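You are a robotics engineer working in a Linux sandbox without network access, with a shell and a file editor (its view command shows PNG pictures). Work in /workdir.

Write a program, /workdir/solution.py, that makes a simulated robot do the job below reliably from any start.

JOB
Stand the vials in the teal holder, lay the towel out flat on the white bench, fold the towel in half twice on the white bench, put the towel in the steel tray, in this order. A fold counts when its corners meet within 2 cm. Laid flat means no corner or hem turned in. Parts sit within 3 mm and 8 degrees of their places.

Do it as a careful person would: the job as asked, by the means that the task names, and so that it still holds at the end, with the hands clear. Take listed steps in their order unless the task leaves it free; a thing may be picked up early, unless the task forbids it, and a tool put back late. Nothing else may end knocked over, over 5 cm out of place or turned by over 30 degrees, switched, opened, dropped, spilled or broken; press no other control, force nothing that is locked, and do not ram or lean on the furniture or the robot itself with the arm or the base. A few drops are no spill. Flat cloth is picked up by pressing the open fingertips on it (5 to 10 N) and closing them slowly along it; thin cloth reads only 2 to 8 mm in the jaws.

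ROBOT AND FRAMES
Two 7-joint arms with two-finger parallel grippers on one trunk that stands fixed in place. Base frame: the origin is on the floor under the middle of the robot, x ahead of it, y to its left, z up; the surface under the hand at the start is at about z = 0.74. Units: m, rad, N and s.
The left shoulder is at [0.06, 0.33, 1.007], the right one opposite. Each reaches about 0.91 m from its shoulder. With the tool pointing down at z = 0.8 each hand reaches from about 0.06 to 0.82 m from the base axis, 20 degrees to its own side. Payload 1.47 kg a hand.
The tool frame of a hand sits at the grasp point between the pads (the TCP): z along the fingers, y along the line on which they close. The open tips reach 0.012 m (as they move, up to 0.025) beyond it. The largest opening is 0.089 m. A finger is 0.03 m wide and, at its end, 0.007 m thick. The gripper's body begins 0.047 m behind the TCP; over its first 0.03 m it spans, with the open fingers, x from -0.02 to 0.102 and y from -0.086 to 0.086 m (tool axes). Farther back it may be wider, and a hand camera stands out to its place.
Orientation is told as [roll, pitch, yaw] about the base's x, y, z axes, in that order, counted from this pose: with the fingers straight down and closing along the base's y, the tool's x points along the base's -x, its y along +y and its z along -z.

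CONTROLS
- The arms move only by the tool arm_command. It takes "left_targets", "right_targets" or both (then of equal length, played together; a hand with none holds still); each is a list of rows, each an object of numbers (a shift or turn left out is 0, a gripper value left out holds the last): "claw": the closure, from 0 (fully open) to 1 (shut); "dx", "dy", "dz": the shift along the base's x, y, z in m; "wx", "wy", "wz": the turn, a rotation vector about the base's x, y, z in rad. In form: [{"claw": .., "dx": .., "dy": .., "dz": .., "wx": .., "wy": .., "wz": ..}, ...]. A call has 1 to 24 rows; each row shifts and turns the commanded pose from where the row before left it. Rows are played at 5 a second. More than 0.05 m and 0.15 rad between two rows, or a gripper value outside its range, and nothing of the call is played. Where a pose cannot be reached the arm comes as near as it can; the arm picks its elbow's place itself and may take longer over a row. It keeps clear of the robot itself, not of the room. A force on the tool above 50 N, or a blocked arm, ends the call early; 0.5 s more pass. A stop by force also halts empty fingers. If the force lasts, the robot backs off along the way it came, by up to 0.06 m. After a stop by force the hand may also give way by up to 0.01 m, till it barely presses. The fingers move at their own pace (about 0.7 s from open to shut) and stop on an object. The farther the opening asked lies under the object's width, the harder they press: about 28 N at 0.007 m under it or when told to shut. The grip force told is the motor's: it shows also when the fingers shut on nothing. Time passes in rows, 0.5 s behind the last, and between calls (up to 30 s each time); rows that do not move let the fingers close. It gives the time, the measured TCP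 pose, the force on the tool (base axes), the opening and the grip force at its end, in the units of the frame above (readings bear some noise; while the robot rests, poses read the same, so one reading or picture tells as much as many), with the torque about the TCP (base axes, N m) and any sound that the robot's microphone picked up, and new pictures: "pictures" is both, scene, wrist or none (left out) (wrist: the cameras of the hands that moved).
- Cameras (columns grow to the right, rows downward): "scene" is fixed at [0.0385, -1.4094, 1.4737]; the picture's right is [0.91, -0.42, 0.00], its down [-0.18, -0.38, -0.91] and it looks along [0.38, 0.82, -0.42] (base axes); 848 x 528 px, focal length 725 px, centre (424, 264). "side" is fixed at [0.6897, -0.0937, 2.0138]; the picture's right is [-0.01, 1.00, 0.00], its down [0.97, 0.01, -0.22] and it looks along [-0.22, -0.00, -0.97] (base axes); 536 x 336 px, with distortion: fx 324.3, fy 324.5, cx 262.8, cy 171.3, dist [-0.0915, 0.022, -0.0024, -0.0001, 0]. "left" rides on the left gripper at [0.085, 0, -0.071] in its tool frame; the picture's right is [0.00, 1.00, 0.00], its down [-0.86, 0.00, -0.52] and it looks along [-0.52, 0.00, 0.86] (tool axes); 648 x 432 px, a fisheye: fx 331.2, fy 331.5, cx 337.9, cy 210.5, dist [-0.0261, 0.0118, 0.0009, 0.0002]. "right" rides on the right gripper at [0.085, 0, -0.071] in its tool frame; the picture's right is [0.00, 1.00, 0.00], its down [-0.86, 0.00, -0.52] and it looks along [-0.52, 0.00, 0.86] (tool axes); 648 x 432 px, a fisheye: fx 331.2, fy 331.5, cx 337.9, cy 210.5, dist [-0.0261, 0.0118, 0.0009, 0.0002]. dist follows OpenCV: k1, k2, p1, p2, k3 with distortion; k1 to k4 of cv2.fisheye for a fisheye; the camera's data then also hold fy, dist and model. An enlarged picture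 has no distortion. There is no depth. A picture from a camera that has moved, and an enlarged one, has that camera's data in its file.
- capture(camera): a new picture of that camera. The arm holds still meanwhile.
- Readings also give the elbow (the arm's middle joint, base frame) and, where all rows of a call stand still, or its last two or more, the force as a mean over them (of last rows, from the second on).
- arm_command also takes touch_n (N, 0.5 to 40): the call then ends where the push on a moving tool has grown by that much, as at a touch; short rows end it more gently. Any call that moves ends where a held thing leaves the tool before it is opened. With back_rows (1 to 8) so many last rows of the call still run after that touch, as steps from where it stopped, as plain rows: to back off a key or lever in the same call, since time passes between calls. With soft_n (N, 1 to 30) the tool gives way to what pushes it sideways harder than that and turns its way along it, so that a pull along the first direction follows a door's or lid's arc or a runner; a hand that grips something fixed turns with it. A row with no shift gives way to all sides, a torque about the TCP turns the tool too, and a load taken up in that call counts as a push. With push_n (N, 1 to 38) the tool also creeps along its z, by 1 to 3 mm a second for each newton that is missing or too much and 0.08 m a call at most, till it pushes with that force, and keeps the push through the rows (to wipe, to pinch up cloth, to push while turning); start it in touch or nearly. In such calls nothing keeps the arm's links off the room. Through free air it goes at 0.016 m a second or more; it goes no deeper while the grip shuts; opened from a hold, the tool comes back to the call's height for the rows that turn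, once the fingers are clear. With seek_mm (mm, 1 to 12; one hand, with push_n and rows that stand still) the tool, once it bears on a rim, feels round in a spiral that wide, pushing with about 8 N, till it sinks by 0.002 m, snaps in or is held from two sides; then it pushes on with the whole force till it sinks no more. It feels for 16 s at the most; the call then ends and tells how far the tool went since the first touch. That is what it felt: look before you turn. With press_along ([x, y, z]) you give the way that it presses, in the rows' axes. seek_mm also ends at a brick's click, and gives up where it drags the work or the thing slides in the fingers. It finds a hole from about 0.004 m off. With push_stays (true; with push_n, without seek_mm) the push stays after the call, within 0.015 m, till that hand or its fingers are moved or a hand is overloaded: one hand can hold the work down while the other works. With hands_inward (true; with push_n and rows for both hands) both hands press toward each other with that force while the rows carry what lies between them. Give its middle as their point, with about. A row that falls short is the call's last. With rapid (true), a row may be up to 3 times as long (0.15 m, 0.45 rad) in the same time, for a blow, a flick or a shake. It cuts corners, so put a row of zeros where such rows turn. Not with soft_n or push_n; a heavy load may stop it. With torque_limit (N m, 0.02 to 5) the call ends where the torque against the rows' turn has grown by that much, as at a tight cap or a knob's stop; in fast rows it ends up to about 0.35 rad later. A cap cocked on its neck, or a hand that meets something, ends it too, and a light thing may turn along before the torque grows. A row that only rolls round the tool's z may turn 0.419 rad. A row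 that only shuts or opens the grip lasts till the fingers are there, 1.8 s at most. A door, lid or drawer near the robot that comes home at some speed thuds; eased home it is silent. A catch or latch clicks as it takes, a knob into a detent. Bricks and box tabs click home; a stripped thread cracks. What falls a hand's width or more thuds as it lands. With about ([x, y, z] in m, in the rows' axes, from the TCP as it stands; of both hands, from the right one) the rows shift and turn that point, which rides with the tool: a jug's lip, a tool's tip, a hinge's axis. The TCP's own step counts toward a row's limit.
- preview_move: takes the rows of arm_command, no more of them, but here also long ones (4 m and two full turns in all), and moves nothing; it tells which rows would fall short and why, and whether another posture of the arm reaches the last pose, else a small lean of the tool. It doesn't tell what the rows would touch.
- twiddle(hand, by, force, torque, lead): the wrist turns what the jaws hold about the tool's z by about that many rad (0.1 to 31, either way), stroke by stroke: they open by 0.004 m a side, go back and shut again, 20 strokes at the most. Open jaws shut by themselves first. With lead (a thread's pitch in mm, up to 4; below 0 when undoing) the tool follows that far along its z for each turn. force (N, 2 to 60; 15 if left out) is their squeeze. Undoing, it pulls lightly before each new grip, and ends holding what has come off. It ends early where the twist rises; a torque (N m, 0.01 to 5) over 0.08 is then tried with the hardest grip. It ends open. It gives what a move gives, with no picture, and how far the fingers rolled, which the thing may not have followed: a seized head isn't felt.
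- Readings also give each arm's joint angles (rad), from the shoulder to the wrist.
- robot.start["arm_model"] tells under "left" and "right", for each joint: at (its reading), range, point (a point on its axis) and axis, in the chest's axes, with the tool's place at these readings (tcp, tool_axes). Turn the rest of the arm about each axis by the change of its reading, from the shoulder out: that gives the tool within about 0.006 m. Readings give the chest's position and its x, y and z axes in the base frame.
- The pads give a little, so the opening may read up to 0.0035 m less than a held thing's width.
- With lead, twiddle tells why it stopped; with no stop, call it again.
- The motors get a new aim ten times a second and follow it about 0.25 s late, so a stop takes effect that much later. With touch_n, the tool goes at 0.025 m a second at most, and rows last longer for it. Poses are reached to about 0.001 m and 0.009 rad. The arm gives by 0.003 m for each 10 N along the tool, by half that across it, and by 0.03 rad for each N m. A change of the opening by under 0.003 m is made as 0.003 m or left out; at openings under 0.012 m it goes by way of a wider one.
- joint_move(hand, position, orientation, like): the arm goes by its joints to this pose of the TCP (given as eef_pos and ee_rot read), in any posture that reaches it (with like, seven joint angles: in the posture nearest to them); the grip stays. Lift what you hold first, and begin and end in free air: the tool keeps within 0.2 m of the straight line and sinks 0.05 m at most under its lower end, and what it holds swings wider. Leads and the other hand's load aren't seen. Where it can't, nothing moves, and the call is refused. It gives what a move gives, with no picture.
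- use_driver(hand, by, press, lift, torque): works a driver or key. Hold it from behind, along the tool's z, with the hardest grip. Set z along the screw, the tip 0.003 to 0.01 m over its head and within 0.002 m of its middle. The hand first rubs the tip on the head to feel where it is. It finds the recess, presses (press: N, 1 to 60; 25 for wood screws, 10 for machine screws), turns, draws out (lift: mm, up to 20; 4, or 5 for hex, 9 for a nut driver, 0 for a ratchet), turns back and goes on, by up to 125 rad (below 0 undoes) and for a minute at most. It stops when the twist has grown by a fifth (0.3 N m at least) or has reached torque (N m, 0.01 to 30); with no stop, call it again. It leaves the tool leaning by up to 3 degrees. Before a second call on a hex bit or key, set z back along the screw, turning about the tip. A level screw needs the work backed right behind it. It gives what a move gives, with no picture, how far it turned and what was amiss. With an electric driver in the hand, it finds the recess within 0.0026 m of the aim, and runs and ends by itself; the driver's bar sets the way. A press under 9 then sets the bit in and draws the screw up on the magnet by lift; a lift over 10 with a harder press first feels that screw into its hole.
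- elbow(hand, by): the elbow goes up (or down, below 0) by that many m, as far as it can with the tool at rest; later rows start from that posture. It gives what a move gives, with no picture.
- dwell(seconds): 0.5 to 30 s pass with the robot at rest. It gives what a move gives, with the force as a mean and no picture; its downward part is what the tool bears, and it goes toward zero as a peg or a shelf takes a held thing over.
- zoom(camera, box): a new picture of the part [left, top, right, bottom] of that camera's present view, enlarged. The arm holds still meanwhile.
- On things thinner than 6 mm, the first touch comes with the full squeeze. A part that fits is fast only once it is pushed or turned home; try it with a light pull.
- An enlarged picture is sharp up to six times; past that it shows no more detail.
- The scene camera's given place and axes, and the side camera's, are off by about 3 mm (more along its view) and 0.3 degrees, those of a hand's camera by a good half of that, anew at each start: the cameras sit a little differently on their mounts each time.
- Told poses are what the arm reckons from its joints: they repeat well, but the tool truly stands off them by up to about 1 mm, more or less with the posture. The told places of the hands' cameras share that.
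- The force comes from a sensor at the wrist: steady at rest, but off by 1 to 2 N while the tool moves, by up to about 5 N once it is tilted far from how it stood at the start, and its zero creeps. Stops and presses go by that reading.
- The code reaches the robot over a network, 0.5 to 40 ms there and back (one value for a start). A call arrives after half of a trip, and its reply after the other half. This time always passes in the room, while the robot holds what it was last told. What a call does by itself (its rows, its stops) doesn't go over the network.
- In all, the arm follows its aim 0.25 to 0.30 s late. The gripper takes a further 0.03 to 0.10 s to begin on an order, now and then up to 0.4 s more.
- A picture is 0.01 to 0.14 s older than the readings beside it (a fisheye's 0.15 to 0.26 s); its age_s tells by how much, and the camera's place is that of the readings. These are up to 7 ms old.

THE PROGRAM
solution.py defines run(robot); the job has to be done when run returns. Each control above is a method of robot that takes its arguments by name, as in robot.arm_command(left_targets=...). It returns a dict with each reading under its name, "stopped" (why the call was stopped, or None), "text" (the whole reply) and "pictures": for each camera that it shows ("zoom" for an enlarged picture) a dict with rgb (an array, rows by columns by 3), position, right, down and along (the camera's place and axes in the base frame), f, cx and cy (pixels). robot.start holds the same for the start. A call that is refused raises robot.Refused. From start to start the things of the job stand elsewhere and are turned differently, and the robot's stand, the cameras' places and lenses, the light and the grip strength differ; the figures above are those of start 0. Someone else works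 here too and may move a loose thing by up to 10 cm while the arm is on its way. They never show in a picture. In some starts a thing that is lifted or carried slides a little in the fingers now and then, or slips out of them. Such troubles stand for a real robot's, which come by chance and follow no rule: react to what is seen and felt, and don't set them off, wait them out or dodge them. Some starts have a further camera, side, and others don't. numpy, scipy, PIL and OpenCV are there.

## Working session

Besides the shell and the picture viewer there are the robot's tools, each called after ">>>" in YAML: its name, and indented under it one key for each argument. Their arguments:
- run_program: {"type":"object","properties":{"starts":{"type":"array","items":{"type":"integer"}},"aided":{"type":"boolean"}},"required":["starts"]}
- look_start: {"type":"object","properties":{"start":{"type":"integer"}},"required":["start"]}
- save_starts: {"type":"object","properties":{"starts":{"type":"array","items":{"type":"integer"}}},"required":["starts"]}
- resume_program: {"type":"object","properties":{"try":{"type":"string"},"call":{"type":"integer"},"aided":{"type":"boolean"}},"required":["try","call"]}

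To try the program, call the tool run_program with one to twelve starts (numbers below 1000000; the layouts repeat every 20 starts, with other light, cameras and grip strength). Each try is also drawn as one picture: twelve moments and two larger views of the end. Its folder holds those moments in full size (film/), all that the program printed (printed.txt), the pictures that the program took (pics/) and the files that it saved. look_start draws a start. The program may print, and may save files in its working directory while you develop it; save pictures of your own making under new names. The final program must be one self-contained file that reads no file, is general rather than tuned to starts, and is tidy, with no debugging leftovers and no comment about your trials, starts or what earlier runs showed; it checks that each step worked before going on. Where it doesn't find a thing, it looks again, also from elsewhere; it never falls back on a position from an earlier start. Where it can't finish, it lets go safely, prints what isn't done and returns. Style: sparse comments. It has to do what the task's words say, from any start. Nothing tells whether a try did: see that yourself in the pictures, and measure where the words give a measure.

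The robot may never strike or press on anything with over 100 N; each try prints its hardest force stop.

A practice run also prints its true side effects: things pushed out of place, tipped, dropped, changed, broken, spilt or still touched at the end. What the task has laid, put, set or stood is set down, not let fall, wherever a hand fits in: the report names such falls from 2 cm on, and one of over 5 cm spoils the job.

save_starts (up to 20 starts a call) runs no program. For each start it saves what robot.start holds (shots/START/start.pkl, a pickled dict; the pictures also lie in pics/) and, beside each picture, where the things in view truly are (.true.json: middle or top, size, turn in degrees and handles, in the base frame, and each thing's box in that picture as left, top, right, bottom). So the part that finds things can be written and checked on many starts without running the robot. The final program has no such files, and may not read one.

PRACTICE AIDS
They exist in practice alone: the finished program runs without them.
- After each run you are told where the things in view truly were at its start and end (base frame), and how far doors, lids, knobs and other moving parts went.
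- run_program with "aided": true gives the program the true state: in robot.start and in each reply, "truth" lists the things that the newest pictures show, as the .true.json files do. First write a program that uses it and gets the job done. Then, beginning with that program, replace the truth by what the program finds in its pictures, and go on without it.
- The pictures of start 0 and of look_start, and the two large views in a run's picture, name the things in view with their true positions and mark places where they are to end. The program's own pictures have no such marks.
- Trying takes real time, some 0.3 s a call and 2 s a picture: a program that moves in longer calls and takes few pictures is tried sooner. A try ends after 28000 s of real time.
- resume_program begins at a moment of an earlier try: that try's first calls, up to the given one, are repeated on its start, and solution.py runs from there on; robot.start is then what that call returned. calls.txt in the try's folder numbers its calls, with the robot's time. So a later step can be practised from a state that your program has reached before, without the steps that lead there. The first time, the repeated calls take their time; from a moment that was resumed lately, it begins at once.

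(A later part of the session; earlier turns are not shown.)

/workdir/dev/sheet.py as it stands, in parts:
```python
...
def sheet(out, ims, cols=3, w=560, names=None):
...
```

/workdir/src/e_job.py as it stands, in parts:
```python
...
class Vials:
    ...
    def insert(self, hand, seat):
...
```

```bash
cd /workdir && cat src/a_core.py src/b_view.py src/z_run.py
```

```text
"""Stands the vials in the holder, then spreads the towel, folds it twice and lays it in the tray."""
import contextlib
import itertools
from collections import namedtuple

import cv2
import numpy as np
from scipy.spatial.transform import Rotation

HANDS = ("left", "right")
SIDE = {"left": 1.0, "right": -1.0}
OTHER = {"left": "right", "right": "left"}
FINGERS_DOWN = np.diag([-1.0, 1.0, -1.0])
UP = np.array([0.0, 0.0, 1.0])
AHEAD, LEFTWARD = np.eye(2)
UPRIGHT = np.zeros(2)
FULL_OPEN = 0.089
GIVE = 0.0003
STRETCH_LIMIT = 0.632

BENCH_Z = 0.74
CLOTH_Z = BENCH_Z + 0.002
TRAVEL_Z = BENCH_Z + 0.12
LOOK_Z = BENCH_Z + 0.40
VIAL_LENGTH = 0.06
VIAL_OPEN = 0.036
VIAL_SLANT = 0.88
CAP_RADIUS = 0.007
CAP_TOP_Z = BENCH_Z + 0.064
CAP_GRIP = 0.018
LYING_Z = BENCH_Z + CAP_RADIUS
HOLDER_TOP_Z = BENCH_Z + 0.023
HOLDER_HALF = np.array([0.066, 0.018])
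HOLE_RADIUS = 0.0066
RACK_HALF = np.array([0.076, 0.018])
HOLDER_TO_TRAY = 0.143
TRAY_HALF = 0.125
TRAY_FLOOR_Z = BENCH_Z + 0.004
TRAY_RIM_Z = BENCH_Z + 0.04
TOWEL = 0.358
HANGING = TOWEL / 2 - 0.015
FOLD_SLACK = 0.015
TOWEL_STEPS = ("lay the towel out flat", "fold it in half", "fold it again", "put it in the tray")

# lean: the way the fingers point from straight down, as a level vector whose length is the angle
Pose = namedtuple("Pose", "p yaw lean width", defaults=(UPRIGHT, None))


class Failed(Exception):
    pass


class Box(namedtuple("Box", "centre axis half")):
    """A level rectangle."""

    def local(self, xy):
        return (xy - self.centre) @ np.array([self.axis, across(self.axis)]).T

    def point(self, u, v):
        return self.centre + u * self.axis + v * across(self.axis)

    def gap(self, xy):
        return (abs(self.local(xy)) - self.half).max(-1)

    def corners(self):
        return np.array([self.point(u * self.half[0], v * self.half[1]) for u, v in ((1, 1), (-1, 1), (-1, -1), (1, -1))])


def norm(v):
    return float(np.linalg.norm(v))


def unit(v):
    return np.asarray(v, float) / max(norm(v), 1e-9)


def heading(v):
    return float(np.arctan2(v[1], v[0]))


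def along(angle):
    return np.array([np.cos(angle), np.sin(angle)])


def across(v):
    return np.array([-v[1], v[0]])


def turned(v, angle):
    return np.cos(angle) * v + np.sin(angle) * across(v)


def wrap(angle, period=2 * np.pi):
    return (angle + period / 2) % period - period / 2


def at(xy, z):
    return np.array([xy[0], xy[1], z], float)


def leaning(lean):
    return Rotation.from_rotvec([lean[1], -lean[0], 0.0]).as_matrix()


def tool_axes(yaw, lean):
    return leaning(lean) @ Rotation.from_rotvec(yaw * UP).as_matrix() @ FINGERS_DOWN


def tip_reach(width):
    """How far the fingertips stand beyond the TCP; the fingers swing on 55 mm links."""
    return np.sqrt(0.055 ** 2 - (width / 2 - 0.009) ** 2) - 0.03


def tips_at(point, yaw, lean=UPRIGHT, width=0.0):
    return Pose(point - tip_reach(width) * tool_axes(yaw, lean)[:, 2], yaw, lean, width)


def tips_over(xy, height, yaw, lean, width):
    """A pose in which the lowest edge of the fingertips is that high over the bench."""
    drop = abs(tool_axes(yaw, lean)[2, :2]) @ [0.015, width / 2 + 0.004]
    return tips_at(at(xy, BENCH_Z + height + drop), yaw, lean, width)


def lower_tip_at(point, yaw, lean, width):
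    """A pose, leaning across the jaws, in which the lower fingertip's lowest edge is at a point."""
    rising = at(np.cos(norm(lean)) * unit(lean), np.sin(norm(lean)))
    return tips_at(point + (width / 2 + 0.007) * rising, yaw, lean, width)


def shoulder(hand):
    return np.array([0.06, 0.33 * SIDE[hand], 1.007])


def azimuth(hand, p):
    return heading(p[:2] - shoulder(hand)[:2])


def wrist_turn(hand, p, yaw):
    """The last joint's angle from its stop; it is free from about 0.1 to 6.2 rad."""
    return SIDE[hand] * (yaw - azimuth(hand, p))


def within_wrist(hand, p, yaw, margin=0.3):
    return azimuth(hand, p) + SIDE[hand] * np.clip(wrist_turn(hand, p, yaw), margin, 2 * np.pi - margin)


def yaw_for(hand, p, camera_side):
    """The yaw within the wrist's range that puts the hand's camera on that side."""
    return azimuth(hand, p) + SIDE[hand] * (wrist_turn(hand, p, heading(-camera_side)) % (2 * np.pi))


def stretch(hand, pose):
    """The distance from shoulder to wrist that a pose needs."""
    down = tool_axes(pose.yaw, pose.lean)[:, 2]
    flange = pose.p - 0.247 * down - shoulder(hand)
    axial = flange @ down
    return float(np.hypot(axial, norm(flange - axial * down) - 0.076))


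def lean_to_reach(hand, tips, wanted=UPRIGHT):
    """A wanted lean, with as much outward lean added as the fingertips need to get to a point."""
    for angle in np.arange(0.0, 1.15, 0.02):
        lean = wanted + angle * along(azimuth(hand, tips))
        if stretch(hand, tips_at(tips, 0.0, lean)) < STRETCH_LIMIT:
            break
    return lean


class Arms:
    """Moves both hands through absolute poses and keeps the latest readings."""

    def __init__(self, robot):
        self.robot = robot
        self.state = robot.start
        self.aim = {hand: self.measured(hand) for hand in HANDS}

    def position(self, hand):
        return np.array(self.state[hand + "_eef_pos"], float)

    def axes(self, hand):
        return Rotation.from_euler("xyz", self.state[hand + "_ee_rot"]).as_matrix() @ FINGERS_DOWN

    def tips(self, hand):
        return self.position(hand) + tip_reach(self.width(hand)) * self.axes(hand)[:, 2]

    def force(self, hand):
        return np.array(self.state[hand + "_force"], float)

    def width(self, hand):
        return self.state[hand + "_grip_width"]

    def joints(self, hand):
        return self.state[hand + "_joint angles"]

    def measured(self, hand):
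        p, axes = self.position(hand), self.axes(hand)
        lean = unit(axes[:2, 2]) * np.arccos(np.clip(-axes[2, 2], -1, 1))
        yaw = heading(-leaning(lean).T @ axes[:, 0])
        wrist = azimuth(hand, p) + SIDE[hand] * (self.joints(hand)[6] + np.pi)
        return Pose(p - GIVE * self.force(hand)[2] * UP, wrist + wrap(yaw - wrist), lean)

    def rows(self, paths, step):
        """Cuts paths of equally many poses into rows that the hands play together."""
        rows = {hand: [] for hand in paths}
        last = {hand: self.aim[hand] for hand in paths}
        for goals in zip(*paths.values()):
            legs = [(last[hand], goal) for hand, goal in zip(paths, goals)]
            turn = 0.145 if any(norm(b.p - a.p) + norm(a.lean) + norm(b.lean) for a, b in legs) else 0.41
            need = max(max(norm(b.p - a.p) / step, (abs(b.yaw - a.yaw) + norm(b.lean - a.lean)) / turn) for a, b in legs)
            count = max(1, int(np.ceil(need - 1e-6)))
            for hand, (a, b) in zip(paths, legs):
                axes = [tool_axes(a.yaw + t * (b.yaw - a.yaw), a.lean + t * (b.lean - a.lean))
                        for t in np.linspace(0, 1, count + 1)]
                for old, new in zip(axes, axes[1:]):
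                    values = np.r_[(b.p - a.p) / count, Rotation.from_matrix(new @ old.T).as_rotvec()]
                    rows[hand].append(dict(zip(("dx", "dy", "dz", "wx", "wy", "wz"), map(float, values))))
                if b.width is not None:
                    rows[hand][-count]["claw"] = float(np.clip(1 - b.width / FULL_OPEN, 0, 1))
                last[hand] = b
        return rows

    def go(self, paths, step=0.045, **options):
        """Plays a pose or a list of poses for each hand; tells whether they were played to the end."""
        paths = {hand: [path] if isinstance(path, Pose) else path for hand, path in paths.items()}
        rows = self.rows(paths, step)
        for i in range(0, len(next(iter(rows.values()))), 24):
            targets = {hand + "_targets": r[i:i + 24] for hand, r in rows.items()}
            self.state = self.robot.arm_command(**targets, **options)
            cut = bool(self.state["stopped"]) or "out of reach" in self.state["text"]
            if cut:
                break
        for hand, path in paths.items():
            lost = cut or "push_n" in options or norm(path[-1].p - self.position(hand)) > 0.012
            self.aim[hand] = self.measured(hand) if lost else path[-1]._replace(width=None)
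        return not cut

    def shifted(self, hand, by=(0, 0, 0), width=None):
        return self.aim[hand]._replace(p=self.aim[hand].p + by, width=width)

    def swing(self, hand, pose, bends=None):
        """Goes by the joints, to a plain posture; the shoulder joints drift against each other otherwise."""
        upper, elbow, wrist = bends or (0.0, *self.joints(hand)[3:6:2])
        like = [-SIDE[hand] * azimuth(hand, pose.p), upper, 0.0, elbow, 0.0, wrist, wrist_turn(hand, pose.p, pose.yaw) - np.pi]
        angles = Rotation.from_matrix(tool_axes(pose.yaw, pose.lean) @ FINGERS_DOWN).as_euler("xyz")
        try:
            self.state = self.robot.joint_move(hand=hand, position=pose.p.tolist(), orientation=angles.tolist(),
                                               like=[float(q) for q in like])
        except self.robot.Refused:
            return
        self.aim[hand] = self.measured(hand)

    def travel(self, hand, poses, step=0.045):
        """Goes through poses in free air; if a joint runs into its stop, ends by way of a plain posture."""
        goal = poses[-1]
        if not self.go({hand: poses + [goal]}, step) and not self.state["stopped"]:
            self.rise(goal.p[2] + 0.1, [hand])
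            self.swing(hand, goal._replace(p=goal.p + 0.1 * UP))
            self.go({hand: [goal, goal]}, step)
        return norm(self.position(hand) - goal.p) < 0.008

    def rise(self, z, hands=HANDS):
        low = [hand for hand in hands if self.aim[hand].p[2] < z - 0.01]
        if low:
            self.go({hand: self.shifted(hand, (z - self.aim[hand].p[2]) * UP) for hand in low})

    def roll(self, yaws):
        """Makes the larger part of a long turn on the spot, where the wrist is quickest."""
        paths = {}
        for hand, yaw in yaws.items():
            aim = self.aim[hand]._replace(lean=UPRIGHT)
            yaw = within_wrist(hand, aim.p, yaw, 0.7)
            if abs(yaw - aim.yaw) > 1.2:
                paths[hand] = [aim, aim._replace(yaw=yaw)]
        if paths:
            self.go(paths)

    def park(self, poses):
        """Takes empty hands up to poses high over the bench and well apart."""
        self.rise(TRAVEL_Z, list(poses))
        far = {hand: pose for hand, pose in poses.items() if abs(pose.yaw - self.aim[hand].yaw) > 2.0}
        if far:
            self.go({hand: pose._replace(lean=UPRIGHT, yaw=self.aim[hand].yaw + azimuth(hand, pose.p) - azimuth(hand, self.aim[hand].p))
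                     if hand in far else pose for hand, pose in poses.items()})
            self.roll({hand: pose.yaw for hand, pose in far.items()})
        self.go({hand: [pose, pose] for hand, pose in poses.items()})
        for hand, pose in poses.items():
            if abs(self.joints(hand)[2]) > 0.9 or norm(self.aim[hand].p - pose.p) > 0.02:
                self.swing(hand, pose)

    def sync(self, hands=HANDS):
        """Reckons the next move from where the hands are, not from where they were sent."""
        for hand in hands:
            self.aim[hand] = self.measured(hand)

    def look(self, camera):
        return View(self.robot.capture(camera=camera)["pictures"][camera])

    def zoom(self, camera, box):
        return View(self.robot.zoom(camera=camera, box=[int(v) for v in box])["pictures"]["zoom"])


class View:
    """A picture with its camera model and its pixels sorted by colour."""

    def __init__(self, picture):
        self.origin = np.array(picture["position"], float)
        self.axes = np.array([picture[k] for k in ("right", "down", "along")], float)
        self.focal = np.array([picture["f"], picture.get("fy", picture["f"])], float)
        self.centre = np.array([picture["cx"], picture["cy"]]) - 0.5
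        self.model = picture.get("model")
        self.dist = np.array(picture.get("dist", np.zeros(5)), float)

        rgb = cv2.GaussianBlur(np.asarray(picture["rgb"], np.float32), (0, 0), 0.7)
        pixels = rgb[::4, ::4].reshape(-1, 3)
        grey = pixels[(pixels.min(1) > 0.72 * pixels.max(1)) & (pixels.min(1) > 60)]
        white = np.median(grey[grey.sum(1) >= np.median(grey.sum(1))], 0) if len(grey) > 50 else 190.0
        rgb /= white
        r, g, b = np.log(rgb + 0.06).transpose(2, 0, 1)
        hue = np.degrees(np.arctan2(b - g, g - r))
        chroma = np.hypot(b - g, g - r)
        self.level = rgb.mean(2)
        self.violet = np.maximum(np.minimum(r, b) - g, 0.0)
        self.green = (chroma > 0.15) & (hue > -42) & (hue < -3) & (rgb[..., 1] > 0.05)
        self.teal = (chroma > 0.2) & (hue > 1) & (hue < 30)
        self.purple = (chroma > 0.27) & (hue > 95) & (hue < 135)
        self.grey = chroma < 0.15
        black = cv2.medianBlur(np.uint8(self.grey & (self.level < 0.3)), 5) > 0
        self.clear = ~grown(shrunk(black, 4), 8)
        self.clear[int(0.92 * len(rgb)):] = False

    def project(self, points):
        c = (np.asarray(points, float) - self.origin) @ self.axes.T
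        xy = c[..., :2] / np.maximum(c[..., 2:], 1e-4)
        r2 = (xy ** 2).sum(-1, keepdims=True)
        k = self.dist
        if self.model == "fisheye":
            r = np.sqrt(r2) + 1e-9
            t = np.arctan(r)
            xy = xy * t * np.polyval([k[3], k[2], k[1], k[0], 1.0], t * t) / r
        elif self.model:
            r2 = np.minimum(r2, 2.0)
            shear = 2 * (xy @ [k[3], k[2]])[..., None]
            xy = xy * (np.polyval([k[4], k[1], k[0], 1.0], r2) + shear) + r2 * [k[3], k[2]]
        return xy * self.focal + self.centre

    def rays(self, pixels):
        xy = ((np.asarray(pixels, float) - self.centre) / self.focal).reshape(-1, 1, 2)
        if self.model == "fisheye":
            xy = cv2.fisheye.undistortPoints(xy, np.eye(3), self.dist)
        elif self.model:
            xy = cv2.undistortPoints(xy, np.eye(3), self.dist)
        rays = np.c_[xy[:, 0], np.ones(len(xy))] @ self.axes
        rays /= np.linalg.norm(rays, axis=1, keepdims=True)
        return rays.reshape(np.shape(pixels)[:-1] + (3,))

    def on_plane(self, pixels, z):
        rays = self.rays(pixels)
        return self.origin[:2] + rays[..., :2] * (z - self.origin[2]) / np.minimum(rays[..., 2:], -1e-3)

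    def sample(self, image, xy, z, outside=0.0):
        """An image's values at a grid of level points."""
        points = np.concatenate([xy, np.full(xy.shape[:-1] + (1,), z)], -1)
        pixels = np.clip(self.project(points), -9, 9999).astype(np.float32)
        return cv2.remap(image.astype(np.float32), pixels, None, cv2.INTER_LINEAR, borderValue=outside)

    def outlines(self, mask, z):
        """The outlines of a mask's patches, cast on a level plane, the largest first."""
        contours = cv2.findContours(mask.astype(np.uint8), cv2.RETR_EXTERNAL, cv2.CHAIN_APPROX_NONE)[0]
        cast = [self.on_plane(c[:, 0], z) for c in contours if len(c) > 5]
        return sorted((o for o in cast if in_work_area(o.mean(0))), key=area, reverse=True)


def grown(mask, cells):
    return cv2.dilate(np.uint8(mask), np.ones((2 * cells + 1,) * 2, np.uint8)) > 0


def shrunk(mask, cells):
    return ~grown(~mask, cells)


def in_work_area(xy):
    return 0.12 < xy[0] < 0.95 and abs(xy[1]) < 0.75


def area(outline):
    return cv2.contourArea(np.float32(outline))


def grid(centre, axis, half, cell):
    """Level points round a centre; the first index runs along the axis, the second across it."""
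    u, v = (np.arange(-round(h / cell), round(h / cell) + 1) * cell for h in half)
    return centre + u[:, None, None] * axis + v[None, :, None] * across(axis)


def run(robot):
    arms = Arms(robot)
    bench = Bench(arms)
    work = Vials(arms, bench)
    try:
        work.run()
        work = Towel(arms, bench)
        work.run()
    except (Failed, robot.Refused) as trouble:
        print(f"Stopped: {trouble}. Not done: {', '.join(work.to_do)}.")
        with contextlib.suppress(robot.Refused):
            arms.sync()
            work.give_up()
            arms.rise(LOOK_Z)
```

```bash
cd /workdir && sed -n 136,306p src/f_towel.py
```

```text
            if max(map(abs, excess.values())) < 1.5:
                break
            arms.go({hand: arms.shifted(hand, excess[hand] * 0.0005 * UP) for hand in grips})
        for hand, grip in grips.items():
            if grip.pinch == CREASE:  # drawing the top layer back rolls the crease up off the bench
                arms.go({hand: arms.shifted(hand, at(-0.008 * grip.out, 0.0))}, step=0.003)
        for share in (0.62, 0.32, 0.0, 0.0):
            if arms.go({hand: arms.shifted(hand, width=share * grip.pinch.width) for hand, grip in grips.items()}) and not share:
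                break

    def floor(self, hand):
        """Where the hand would be with its fingertips on the bench."""
        return at(self.arms.aim[hand].p, BENCH_Z + (self.arms.position(hand) - self.arms.tips(hand))[2])

    def lift(self, hands, height):
        self.arms.sync(hands)
        self.arms.go({hand: self.arms.aim[hand]._replace(p=self.floor(hand) + height * UP) for hand in hands}, step=0.01)

    def take(self, grips, axis=LEFTWARD):
        """Pinches the towel after a close look and lifts it a little; a hand with a poor hold tries again."""
        arms, hands = self.arms, list(grips)
        yaws = self.choose_yaws(grips, axis)

        def descend(*heights):
            return arms.go({hand: [self.over(hand, grip, yaws[hand], h) for h in heights] for hand, grip in grips.items()})

        arms.roll(yaws)
        if not descend(0.14, 0.085, 0.085):
            return False
        grips = {hand: self.refined(hand, grip) for hand, grip in grips.items()}
        arms.sync(hands)
        if not all(grips.values()) or not descend(0.05, 0.02, 0.009, 0.004, -0.0007):
            return False
        for _ in range(3):
            self.close(grips)
            self.lift(hands, 0.035)
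            peek(self, 'lifted'); print('widths', [arms.width(h) for h in hands])
            grips = {hand: next_try(grip) for hand, grip in grips.items() if arms.width(hand) < grip.pinch.firm}
            if self.holding() == hands and not grips:
                return True
            self.lift(hands, 0.008)
            if not any(grip.pinch.retry for grip in grips.values()) or not descend(0.008, 0.008, 0.004, -0.0007):
                break
        self.let_go(hands, 0.03)
        return False

    def draw_taut(self, hold, xy, z, apart):
        hold.apart = max(hold.apart, apart)
        self.arms.go(hold.poses(xy, z), step=0.003, touch_n=2.5)
        hold.apart = norm(self.arms.tips("left") - self.arms.tips("right")) - 0.001
        print('apart', hold.apart, self.arms.force('left'), self.arms.force('right'), self.arms.width('left'), self.arms.width('right'))
        peek(self, 'hang')
        return len(self.holding()) == 2

    def carry(self, steps, step):
        """Plays poses, given by hand; tells whether these hands still hold the towel at the last of them."""
        arms, hands = self.arms, list(steps[0])
        for _ in range(3):
            if arms.go({hand: [poses[hand] for poses in steps] for hand in hands}, step) or self.holding() != hands:
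                break
            offsets = [norm(poses[hands[0]].p - arms.position(hands[0])) for poses in steps]
            steps = steps[min(np.argmin(offsets) + 1, len(steps) - 1):]
        return self.holding() == hands and all(norm(steps[-1][hand].p - arms.position(hand)) < 0.015 for hand in hands)

    def scoop(self, scoop, held, raised, beside, least):
        """While the right hand raises an edge, a left finger slides under it and on to the corner; there the jaws shut."""
        arms, under, depth, (low, high) = self.arms, scoop.pose, scoop.depth, raised
        entry, end = (scoop.corner - held) @ across(scoop.way) - beside, 0.018
        for _ in range(3):
            if "right" not in self.holding():
                break
            arms.go({"right": [low, high]}, step=0.01)
            arms.go({"left": [under(entry - 0.044, -0.06, 0.05), under(entry, -0.05, 0.03)] + 2 * [under(entry, -0.01, 0.006)]})
            arms.sync(["left"])
            peek(self, 'entry')
            if (arms.go({"left": [under(entry, 0.01), under(entry, depth + 0.013), under(entry - 0.034, depth + 0.01)]}, step=0.006)
                    and arms.go({"left": under((entry + end) / 2 - 0.012, depth + 0.005), "right": low}, step=0.005)
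                    and arms.go({"left": under(end, depth)}, step=0.005, touch_n=8.0)):
                peek(self, 'scooped')
                widths = *np.arange(scoop.opening - 0.008, 0.01, -0.01), 0.0, 0.0
                arms.go({"left": [under(end, depth, width=width) for width in widths]})
                print('widths', [arms.width(h) for h in HANDS])
                if len(self.holding()) == 2 and least < arms.width("left") < 0.008:
                    return True
            arms.go({"left": [arms.shifted("left", 0.006 * UP, 0.02), arms.shifted("left", at(-0.06 * scoop.way, 0.016))]}, step=0.01)
        return False

    def take_strip(self, corner, way):
        """Both layers of the open corner for the left hand; the right hand's jaws are still round the crease."""
        arms, left = self.arms, across(way)
        arms.go({"right": arms.shifted("right", width=0.0)})
        held, yaw = arms.tips("right")[:2], arms.aim["right"].yaw
        raised = [tips_at(at(held + forward * way, BENCH_Z + height), yaw + swing, tilt * turned(left, swing))
                  for forward, height, tilt, swing in ((0.005, 0.03, CREASE_TILT, 0.0), (0.014, 0.056, 1.05, 0.25))]
        scoop = Scoop(corner, way, splay=0.0, camera=-1, depth=0.018, opening=0.08)
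        ready = scoop.pose(0.018, -0.03, 0.12)
        arms.go({"left": arms.aim["left"]._replace(p=ready.p + at(0.1 * way + 0.05 * left, 0.1))})
        arms.roll({"left": ready.yaw})
        return arms.go({"left": ready}) and self.scoop(scoop, held, raised, 0.021, 0.88 * min(arms.width("right"), 0.0024))

    def take_pack(self, corner, way):
        """All layers of the crease's open end for the left hand; the right hand holds its closed end."""
        arms, left = self.arms, across(way)
        held, yaw = arms.tips("right")[:2], arms.aim["right"].yaw
        raised = [tips_at(at(held + forward * way + 0.004 * left, BENCH_Z + height), yaw, 0.25 * way + tilt * left)
                  for forward, height, tilt in ((0.004, 0.025, 0.12), (0.01, 0.045, 0.2))]
        arms.go({"right": raised}, step=0.01)
        peek(self, 'raised')
        seen = find_corner(arms.look("left"), corner, -way, left)
        print('pack corner', corner, seen)
        if seen is None:
            return False
        scoop = Scoop(seen, way, splay=0.5, camera=1, depth=0.036, opening=0.07)
        ready = scoop.pose(-0.04, 0.08, 0.075)
        arms.swing("left", ready, (0.5, 2.4, -0.6))
        return arms.go({"left": [ready, scoop.pose(0.0, -0.04, 0.045)]}) and self.scoop(scoop, held, raised, 0.064, 0.0035)

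    def hand_over(self):
        """Both hands stand the stiff crease up; the right one slides to its middle and takes it alone."""
        arms, held = self.arms, self.arms.tips("right")[:2]
        left = unit((arms.tips("left") - 0.017 * arms.axes("left")[:, 2])[:2] - held)
        way, apart = -across(left), (arms.tips("left")[:2] - held) @ left

        def on_crease(hand, shift, height, tilt, width=None):
            point = at(held + 0.025 * way + shift * left, BENCH_Z + height)
            return tips_at(point, yaw_for(hand, point, SIDE[hand] * left), 0.1 * way + tilt * left)._replace(width=width)

        if not self.carry([{"left": on_crease("left", apart - 0.002, 0.05, -0.35), "right": on_crease("right", 0.0, 0.063, 0.1)}], 0.01):
            return False
        for height in (0.05, 0.04):
            arms.go({"right": arms.shifted("right", width=0.05)})
            arms.go({"right": [on_crease("right", apart - 0.07, height, 0.1, width) for width in (0.05, 0.05, 0.03, 0.015, 0.0, 0.0)]}, step=0.01)
            print('handed', [arms.width(h) for h in HANDS])
            if "right" in self.holding() and arms.width("right") > 0.003:
                self.let_go(["left"], 0.04)
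                return True
        return False

    def turn_over(self, strip):
        """Carries the end that both hands hold over to the far one; the right hand rolls over with it."""
        arms, far, way = self.arms, strip.far, unit(strip.far - strip.near)
        start, yaws = {hand: arms.tips(hand) for hand in HANDS}, {hand: arms.aim[hand].yaw for hand in HANDS}
        left = across(way)
        apart = (start["left"] - start["right"])[:2] @ left

        def poses(share, slack):
            crease = far - slack * way - (TOWEL / 2 - 0.0245 + strip.spare) * left
            ends = {"left": at(crease - 0.032 * way + apart * left, BENCH_Z + 0.02), "right": at(crease - 0.008 * way, BENCH_Z + 0.014)}
            points = {hand: start[hand] + np.sin(np.pi * share / 2) ** 2 * (ends[hand] - start[hand])
                      + 0.1 * np.sin(np.pi * share) * UP for hand in HANDS}
            off_forearm = np.interp(share, (0.0, 0.125, 0.25, 0.5), (0.0, 0.22, 0.22, 0.0)) * left
            leans = {"left": np.interp(share, (0.0, 0.7), (SCOOP_TILT, -0.45)) * way + off_forearm, "right": CREASE_TILT * left}
            rolls = {"left": 0.0, "right": -np.pi * min(1.0, 1.1 * share)}
            return {hand: tips_at(p, yaws[hand] + rolls[hand], lean_to_reach(hand, p, leans[hand])) for hand, p in points.items()}

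        # the lower half slides a little, so its corner is sighted twice on the way
        for shares, out, aside in (((0.125, 0.25, 0.375, 0.5, 0.5), left, way), ((0.625, 0.75, 0.85, 0.85), way, left)):
            if not self.carry([poses(share, 0.014) for share in shares], 0.02):
                return
            far = far + (find_edge(arms.look("left"), far - 0.03 * aside, out, 0.015) or 0.0) * out
            print('far', far); note(self)
        if self.carry([poses(0.93, 0.003), poses(1.0, 0.0)], 0.02):
            peek(self, 'turned')
            arms.go({hand: [arms.shifted(hand, width=width)] + [self.away(hand, at(k * off, z)) for k, z in ((0, 0), (1, 0.01), (1.5, 0.07))]
                     for hand, width, off in (("left", 0.04, 0.02 * way), ("right", 0.014, -0.02 * left))}, step=0.02)
            self.pat("left", far - 0.012 * (way + left), BENCH_Z)

    def away(self, hand, by):
        """The present pose with the fingertips shifted, leaning farther out if the arm needs it."""
        aim = self.arms.aim[hand]
        point = aim.p + tip_reach(0.0) * tool_axes(aim.yaw, aim.lean)[:, 2] + by
```

```bash
cd /workdir && ls runs | tail -30 && ls runs/082_start540 && ls runs/082_start540/pics | grep png | tr '\n' ' ' && head -c 1500 runs/082_start540/calls.txt
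```

```text
075_start461
076_start465
077_start348
078_start479
079_start479
080_start500
080_start501
080_start502
080_start504
080_start506
080_start508
080_start511
080_start515
080_start519
080_start524
080_start531
080_start539
081_start531
082_start540
082_start541
082_start543
082_start544
082_start546
082_start548
082_start551
082_start555
082_start559
082_start564
082_start571
082_start579
calls.txt
film
film.png
pics
printed.txt
solution.py
000_left.png 000_right.png 000_scene.png 000_side.png 002_left.png 003_right.png 009_right.png 015_right.png 023_right.png 029_right.png 037_right.png 043_right.png 050_left.png 051_right.png 058_left.png 059_right.png 063_left.png 064_right.png 084_left.png 085_right.png 089_left.png 090_right.png 109_left.png 110_right.png 113_left.png 114_right.png 132_left.png 146_left.png 149_left.png 159_left.png 160_right.png 162_right.png 172_left.png 191_left.png 198_left.png 199_right.png 206_right.png 226_left.png 227_right.png 230_left.png 231_right.png 249_left.png 250_right.png 252_left.png 253_right.png 269_left.png 270_right.png 272_left.png 273_right.png 289_left.png 290_right.png 296_left.png 317_left.png 318_right.png 321_left.png 322_right.png 339_left.png 340_right.png 342_left.png 343_right.png 358_left.png 359_right.png 361_left.png 362_right.png 378_left.png 379_right.png 382_left.png 383_right.png 399_left.png 411_left.png 414_left.png 423_left.png 424_right.png 426_right.png 435_left.png 454_left.png 460_left.png 461_right.png 1 2.0 s arm_command
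2 2.0 s capture
3 2.2 s capture
4 5.2 s arm_command
5 8.2 s joint_move
6 11.8 s arm_command
7 11.8 s capture
8 13.3 s arm_command
9 14.5 s arm_command
10 15.9 s arm_command
11 20.2 s arm_command
12 20.3 s capture
13 21.9 s arm_command
14 25.1 s arm_command
15 26.0 s arm_command
16 27.2 s arm_command
17 31.2 s arm_command
18 31.2 s capture
19 32.7 s arm_command
20 33.6 s arm_command
21 35.0 s arm_command
22 39.6 s arm_command
23 39.6 s capture
24 41.0 s arm_command
25 44.0 s arm_command
26 45.0 s arm_command
27 46.1 s arm_command
28 50.1 s arm_command
29 50.1 s capture
30 51.5 s arm_command
31 52.7 s arm_command
32 54.1 s arm_command
33 58.4 s arm_command
34 58.5 s capture
35 60.2 s arm_command
36 63.4 s arm_command
37 64.6 s arm_command
38 65.7 s arm_command
39 68.9 s arm_command
40 68.9 s capture
41 69.0 s capture
42 72.4 s arm_command
43 76.5 s arm_command
44 77.5 s arm_command
45 79.3 s joint_move
46 79.3 s capture
47 79.4 s capture
48 82.9 s arm_command
49 85.2 s arm_command
50 85.2 s capture
51 85.3 s capture
52 87.0 s arm_command
53 87.7 s arm_command
54 88.9 s arm_command
55 90.0 s arm_command
56 95.6 s arm_command
57 97.0 s arm_command
58 100.3 s arm_command
59 105.7 s arm_command
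60 107.0 s arm_command
61 112.5 s arm_command
62 114.8 s arm_command
63 116.9 s arm_command
64 119.3 s arm_command
65 120.3 s arm_command
66 120.3 s capture
67 120.4 s capture
68 123.2 s arm_command
69 125.8 s arm_command
70 125.8 s capture
71 125.9 s capture
72 127.6 s a
```

```bash
cd /workdir && for s in 540 541 543 548 551 555 559 564 571 579; do echo $s: $(ls runs/082_start$s/pics | grep png | sed 's/.png//; s/_left/L/; s/_right/R/' | tr '\n' ' ' | cut -c 100-330); done; cat dev/sheet.py
```

```text
540: 084L 085R 089L 090R 109L 110R 113L 114R 132L 146L 149L 159L 160R 162R 172L 191L 198L 199R 206R 226L 227R 230L 231R 249L 250R 252L 253R 269L 270R 272L 273R 289L 290R 296L 317L 318R 321L 322R 339L 340R 342L 343R 358L 359R 361L 362R 3
541: 089L 090R 094L 095R 114L 115R 118L 119R 137L 151L 153L 163L 164R 167R 176L 195L 201L 202R
543: 083L 084R 088L 089R 109L 110R 113L 114R 132L 146L 149L 159L 160R 162R 172L 190L 197L 198R 206R 226L 227R 230L 231R 248L 249R 252L 253R 270L 283L 285L 294L 295R 298R 307L 325L 331L 332R
548: 083L 084R 088L 089R 109L 110R 113L 114R 132L 146L 149L 159L 160R 162R 172L 191L 197L 198R
551: 083L 084R 087L 088R 104L 105R 109L 110R 128L 142L 144L 155L 156R 158R 168L 186L 192L 193R
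555: 085L 086R 090L 091R 111L 112R 115L 116R 135L 136R 139L 140R 156L 157R 159L 160R 176L 177R 180L 181R 199L 212L 214L 224L 225R 228R 238L 256L 262L 263R
559: 096L 097R 101L 102R 120L 121R 125L 126R 145L 159L 161L 171L 172R 174R 185L 203L 210L 211R 219R 238L 240R 243L 244R 261L 262R 266L 267R 284L 285R 287L 288R 303L 304R 306L 307R 321L 322R 324L 325R 340L 341R 343L 344R 359L 360R 362L 3
564: 085L 086R 090L 091R 111L 112R 115L 116R 135L 149L 152L 162L 163R 165R 175L 194L 200L 201R 207R 227L 228R 232L 233R 254L 255R 259L 260R 263L 264R 271L 290L 291R 294L 295R 312L 313R 315L 316R 332L 333R 335L 336R 351L 352R 355L 356R 3
571: 084L 085R 088L 089R 108L 109R 111L 112R 129L 130R 133L 134R 152L 166L 168L 178L 179R 181R 191L 209L 215L 216R
579: 089L 090R 094L 095R 113L 114R 118L 119R 136L 150L 153L 163L 164R 166R 176L 194L 201L 202R
import sys, cv2, pickle, numpy as np
def loadpic(f):
    d=pickle.load(open(f,'rb'))
    if 'png' in d['pic']: d['pic']['rgb']=cv2.imdecode(d['pic'].pop('png'),1)
    return d
def load(f):
    if f.endswith('.pkl'):
        return np.uint8(255*(loadpic(f)['pic']['rgb'][:,:,::-1]/255.)**0.65).copy()
    return cv2.imread(f)
def sheet(out, ims, cols=3, w=560, names=None):
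    cells=[]
    for i,im in enumerate(ims):
        s=w/im.shape[1]; im=cv2.resize(im,None,fx=s,fy=s,interpolation=cv2.INTER_AREA)[:, :w]
        if names: cv2.putText(im,names[i],(4,16),0,0.5,(0,0,255),1)
        cells.append(im)
    rows=[]
    for i in range(0,len(cells),cols):
        cs=cells[i:i+cols]; h=max(c.shape[0] for c in cs)
        row=np.zeros((h,w*cols,3),np.uint8)
        for j,c in enumerate(cs): row[:c.shape[0],j*w:j*w+c.shape[1]]=c
        rows.append(row)
    cv2.imwrite(out,np.vstack(rows))
if __name__=='__main__':
    cols=int(sys.argv[1]); w=int(sys.argv[2]); fs=sys.argv[3:]
    sheet('/workdir/view/s.png',[load(f) for f in fs],cols,w,[f.split('/')[-1][:-4] for f in fs])
```

```bash
cd /workdir && R=runs/082_start; python3 dev/sheet.py 4 480 ${R}540/pics/{162_right,172_left,191_left,199_right}.png ${R}543/pics/{162_right,172_left,190_left,198_right}.png ${R}548/pics/{162_right,172_left,191_left,198_right}.png ${R}541/pics/{167_right,176_left,195_left,202_right}.png ${R}564/pics/{165_right,175_left,194_left,201_right}.png
```

```text
(no output)
```

View /workdir/view/s.png

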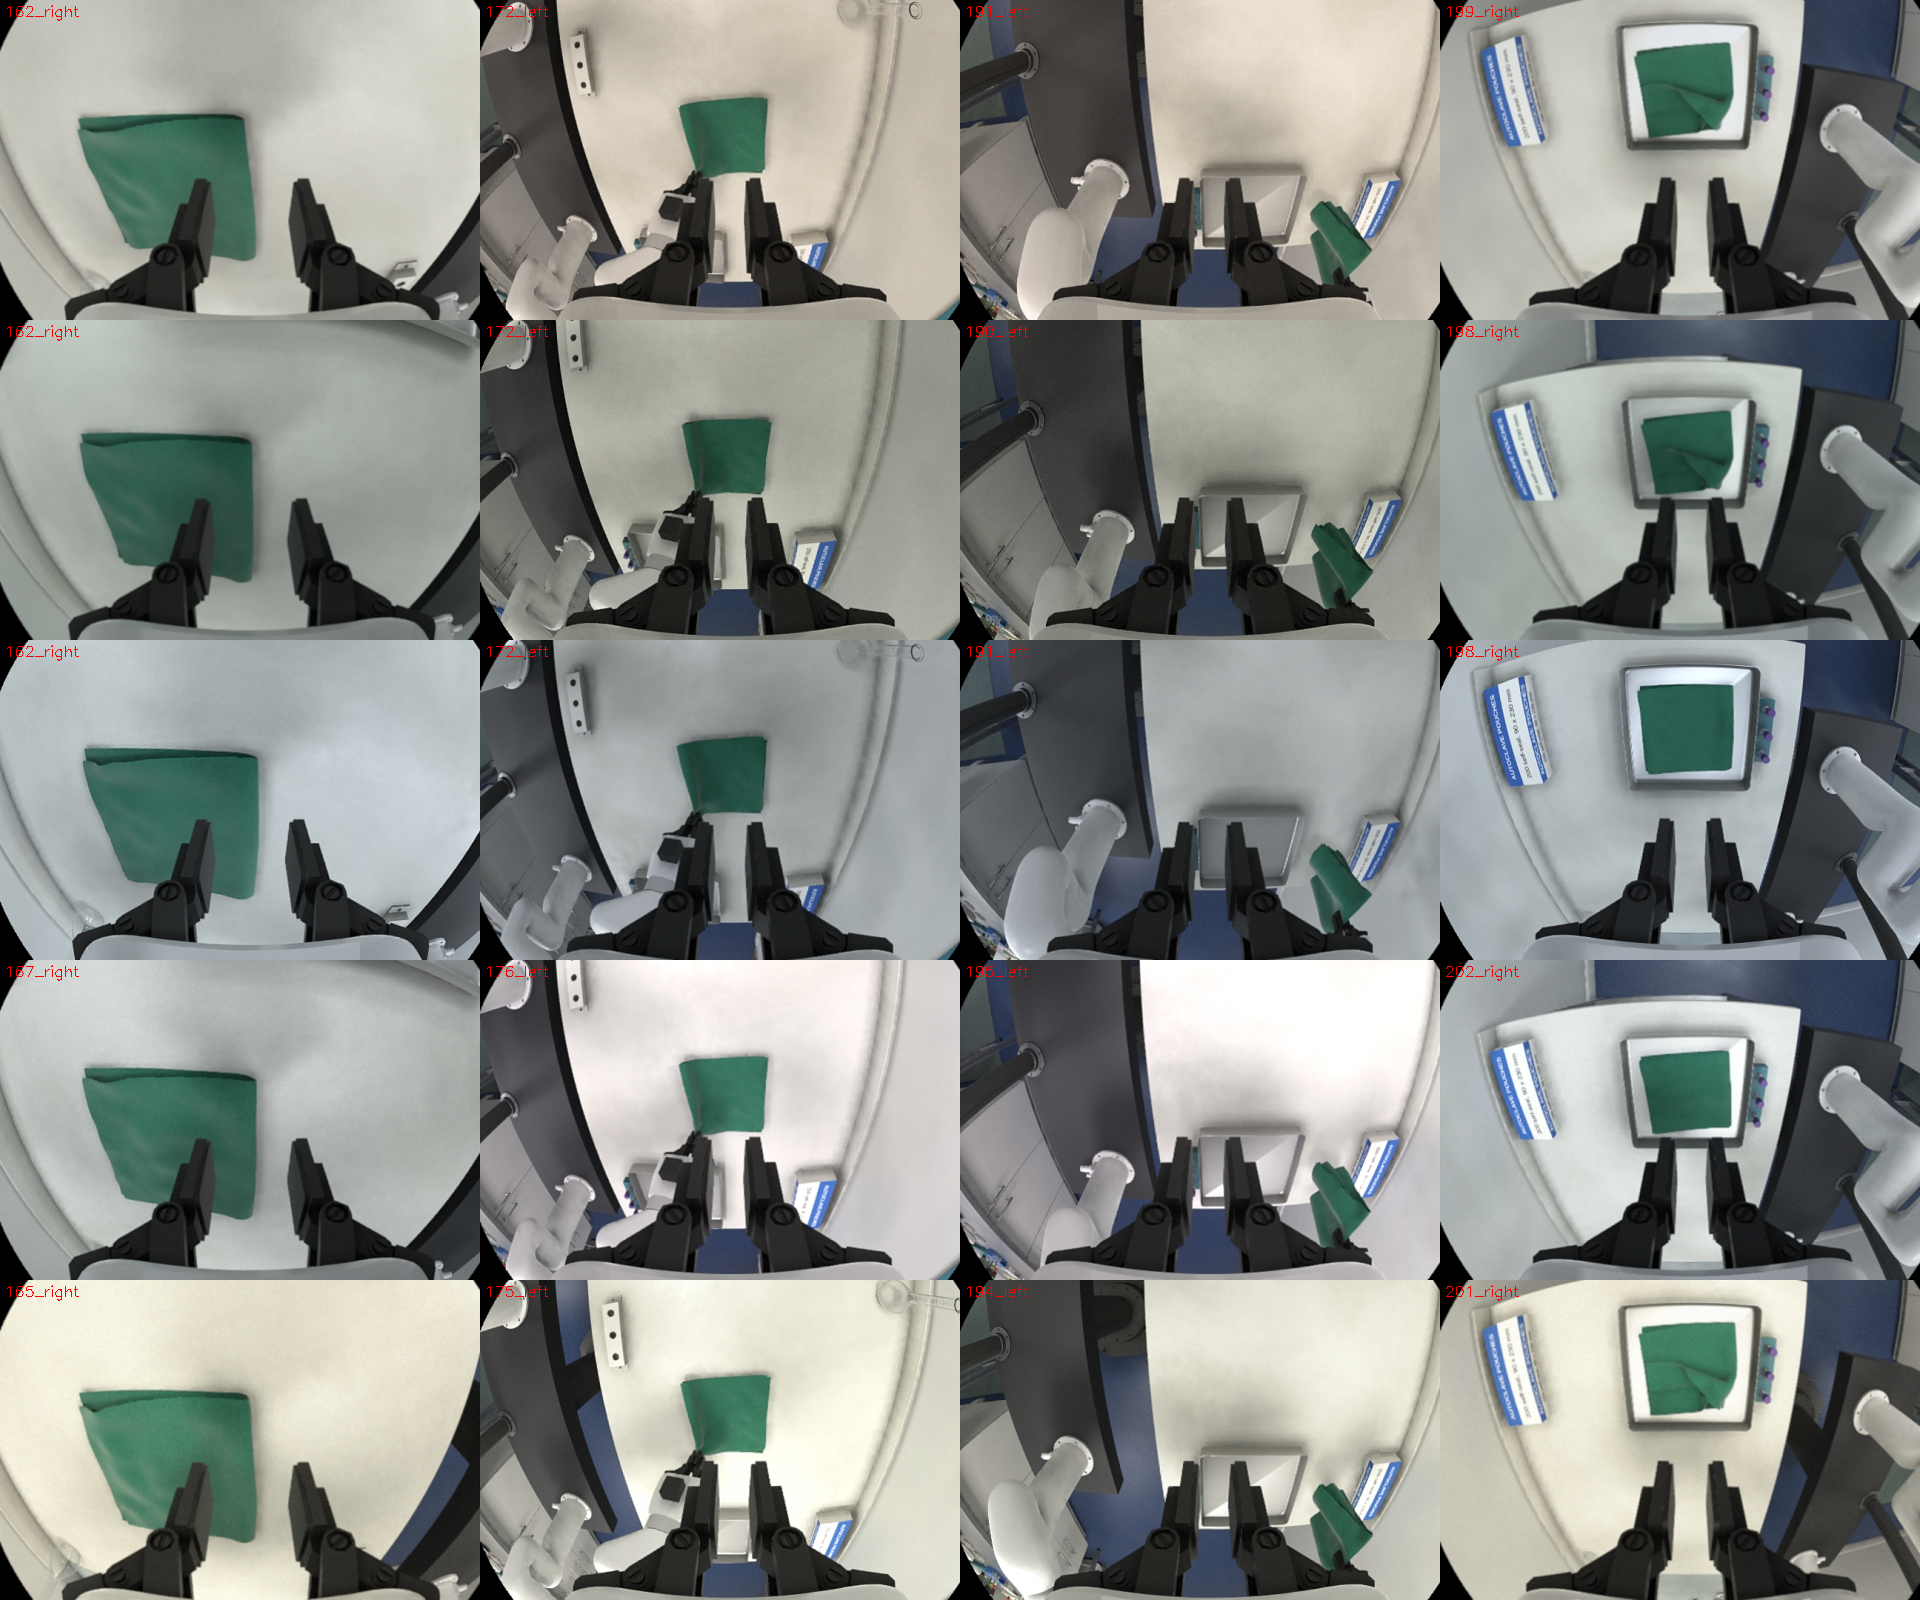

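```bash
cd /workdir && cat > /tmp/crop.py <<'E'
import sys,cv2,numpy as np
sys.path.insert(0,'/workdir/dev')
from sheet import sheet
R='/workdir/runs/082_start'
ims=[];names=[]
for s,a,b,c in ((540,191,198,199),(543,190,197,198),(548,191,197,198),(541,195,201,202)):
    for n,cam,box in ((a,'left',(440,240,600,400)),(b,'left',None),(c,'right',(230,20,450,220))):
        im=cv2.imread(f'{R}{s}/pics/{n:03d}_{cam}.png')
        if box is None:
            g=(im[...,1].astype(int)-im[...,2]>25)&(im[...,1].astype(int)-im[...,0]>8)
            ys,xs=np.nonzero(g); cx,cy=int(np.median(xs)),int(np.median(ys)); box=(cx-80,cy-70,cx+80,cy+70)
        im=im[max(0,box[1]):box[3],box[0]:box[2]]
        im=cv2.resize(im,None,fx=4,fy=4,interpolation=cv2.INTER_CUBIC)
        ims.append(np.uint8(255*(im/255.)**.6)); names.append(f'{s} {n}')
sheet('/workdir/view/s.png',ims,6,330,names)
E
python3 /tmp/crop.py; grep -n "" runs/082_start540/calls.txt | sed -n 135,170p | tr '\n' ';'; cat dev/xp.sh; cat dev/x21.py; ls dev
```

```text
135:135 246.8 s arm_command;136:136 247.9 s arm_command;137:137 248.9 s arm_command;138:138 249.9 s arm_command;139:139 250.8 s arm_command;140:140 252.2 s arm_command;141:141 253.8 s arm_command;142:142 253.8 s capture;143:143 257.1 s joint_move;144:144 258.6 s arm_command;145:145 260.3 s arm_command;146:146 262.3 s arm_command;147:147 266.3 s arm_command;148:148 267.9 s arm_command;149:149 269.6 s arm_command;150:150 271.8 s arm_command;151:151 274.0 s arm_command;152:152 275.1 s arm_command;153:153 279.1 s arm_command;154:154 281.3 s arm_command;155:155 283.3 s arm_command;156:156 288.6 s arm_command;157:157 289.6 s arm_command;158:158 291.6 s arm_command;159:159 291.6 s capture;160:160 297.1 s arm_command;161:161 299.7 s arm_command;162:162 302.4 s arm_command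;163:163 305.3 s arm_command;164:164 309.0 s joint_move;165:165 309.0 s capture;166:166 309.1 s capture;167:167 313.9 s arm_command;168:168 317.4 s arm_command;169:169 319.0 s arm_command;170:170 322.3 s joint_move;#!/bin/bash
cd /workdir; echo "$1" > /tmp/q.py; cat ${X:-dev/x6.py} /tmp/p.py /tmp/q.py > /tmp/m.py; dev/build.sh /tmp/m.py | grep -v LOOKOUTS; true

def run(robot):
    global PEEK
    r, a, b, t = setup(robot, .15, .05); PEEK = ('lifted',)
    f = t.fingers
    def pinch_up(size, grips, axis):
        self = f; arms = a; hands = list(HANDS)
        grips = line_grips({'left': np.array([.5326, .1476]), 'right': np.array([.5423 + DX, -.2083])}, AHEAD, RIDGE)
        yaws = {h: a.aim[h].yaw for h in HANDS}
        def descend(*heights):
            return arms.go({hand: [self.over(hand, grip, yaws[hand], h) for h in heights] for hand, grip in grips.items()})
        peek(f, 'lifted')
        grips = {'right': next_try(grips['right'])}
        self.lift(hands, 0.008); descend(0.008, 0.008, 0.004, -0.0007); peek(f, 'lifted')
        self.close(grips); self.lift(hands, 0.035); peek(f, 'lifted')
        return True
    t.pinch_up = pinch_up
    t.fold_once()
base0.py
bites.py
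build.sh
clut.py
curl.py
dbg.py
ears.py
ed.py
ends.py
exp.py
f_towel_v1.txt
f_towel_v2.txt
final.py
flat.py
flips.py
hangs.py
hemstep.py
ik.py
lib.py
lint.py
log.sh
main.py
main_all.py
main_towel.py
mock.py
packs.py
peeks.py
pinch2.py
ridge.py
sheet.py
show.sh
side.py
snap.py
story.py
stows.py
sum.py
ustory.py
x1.py
x10.py
x11.py
x12.py
x13.py
x2.py
x20.py
x21.py
x3.py
x4.py
x5.py
x6.py
x7.py
x8.py
x9.py
xp.sh
xv.sh
zooms.sh
```

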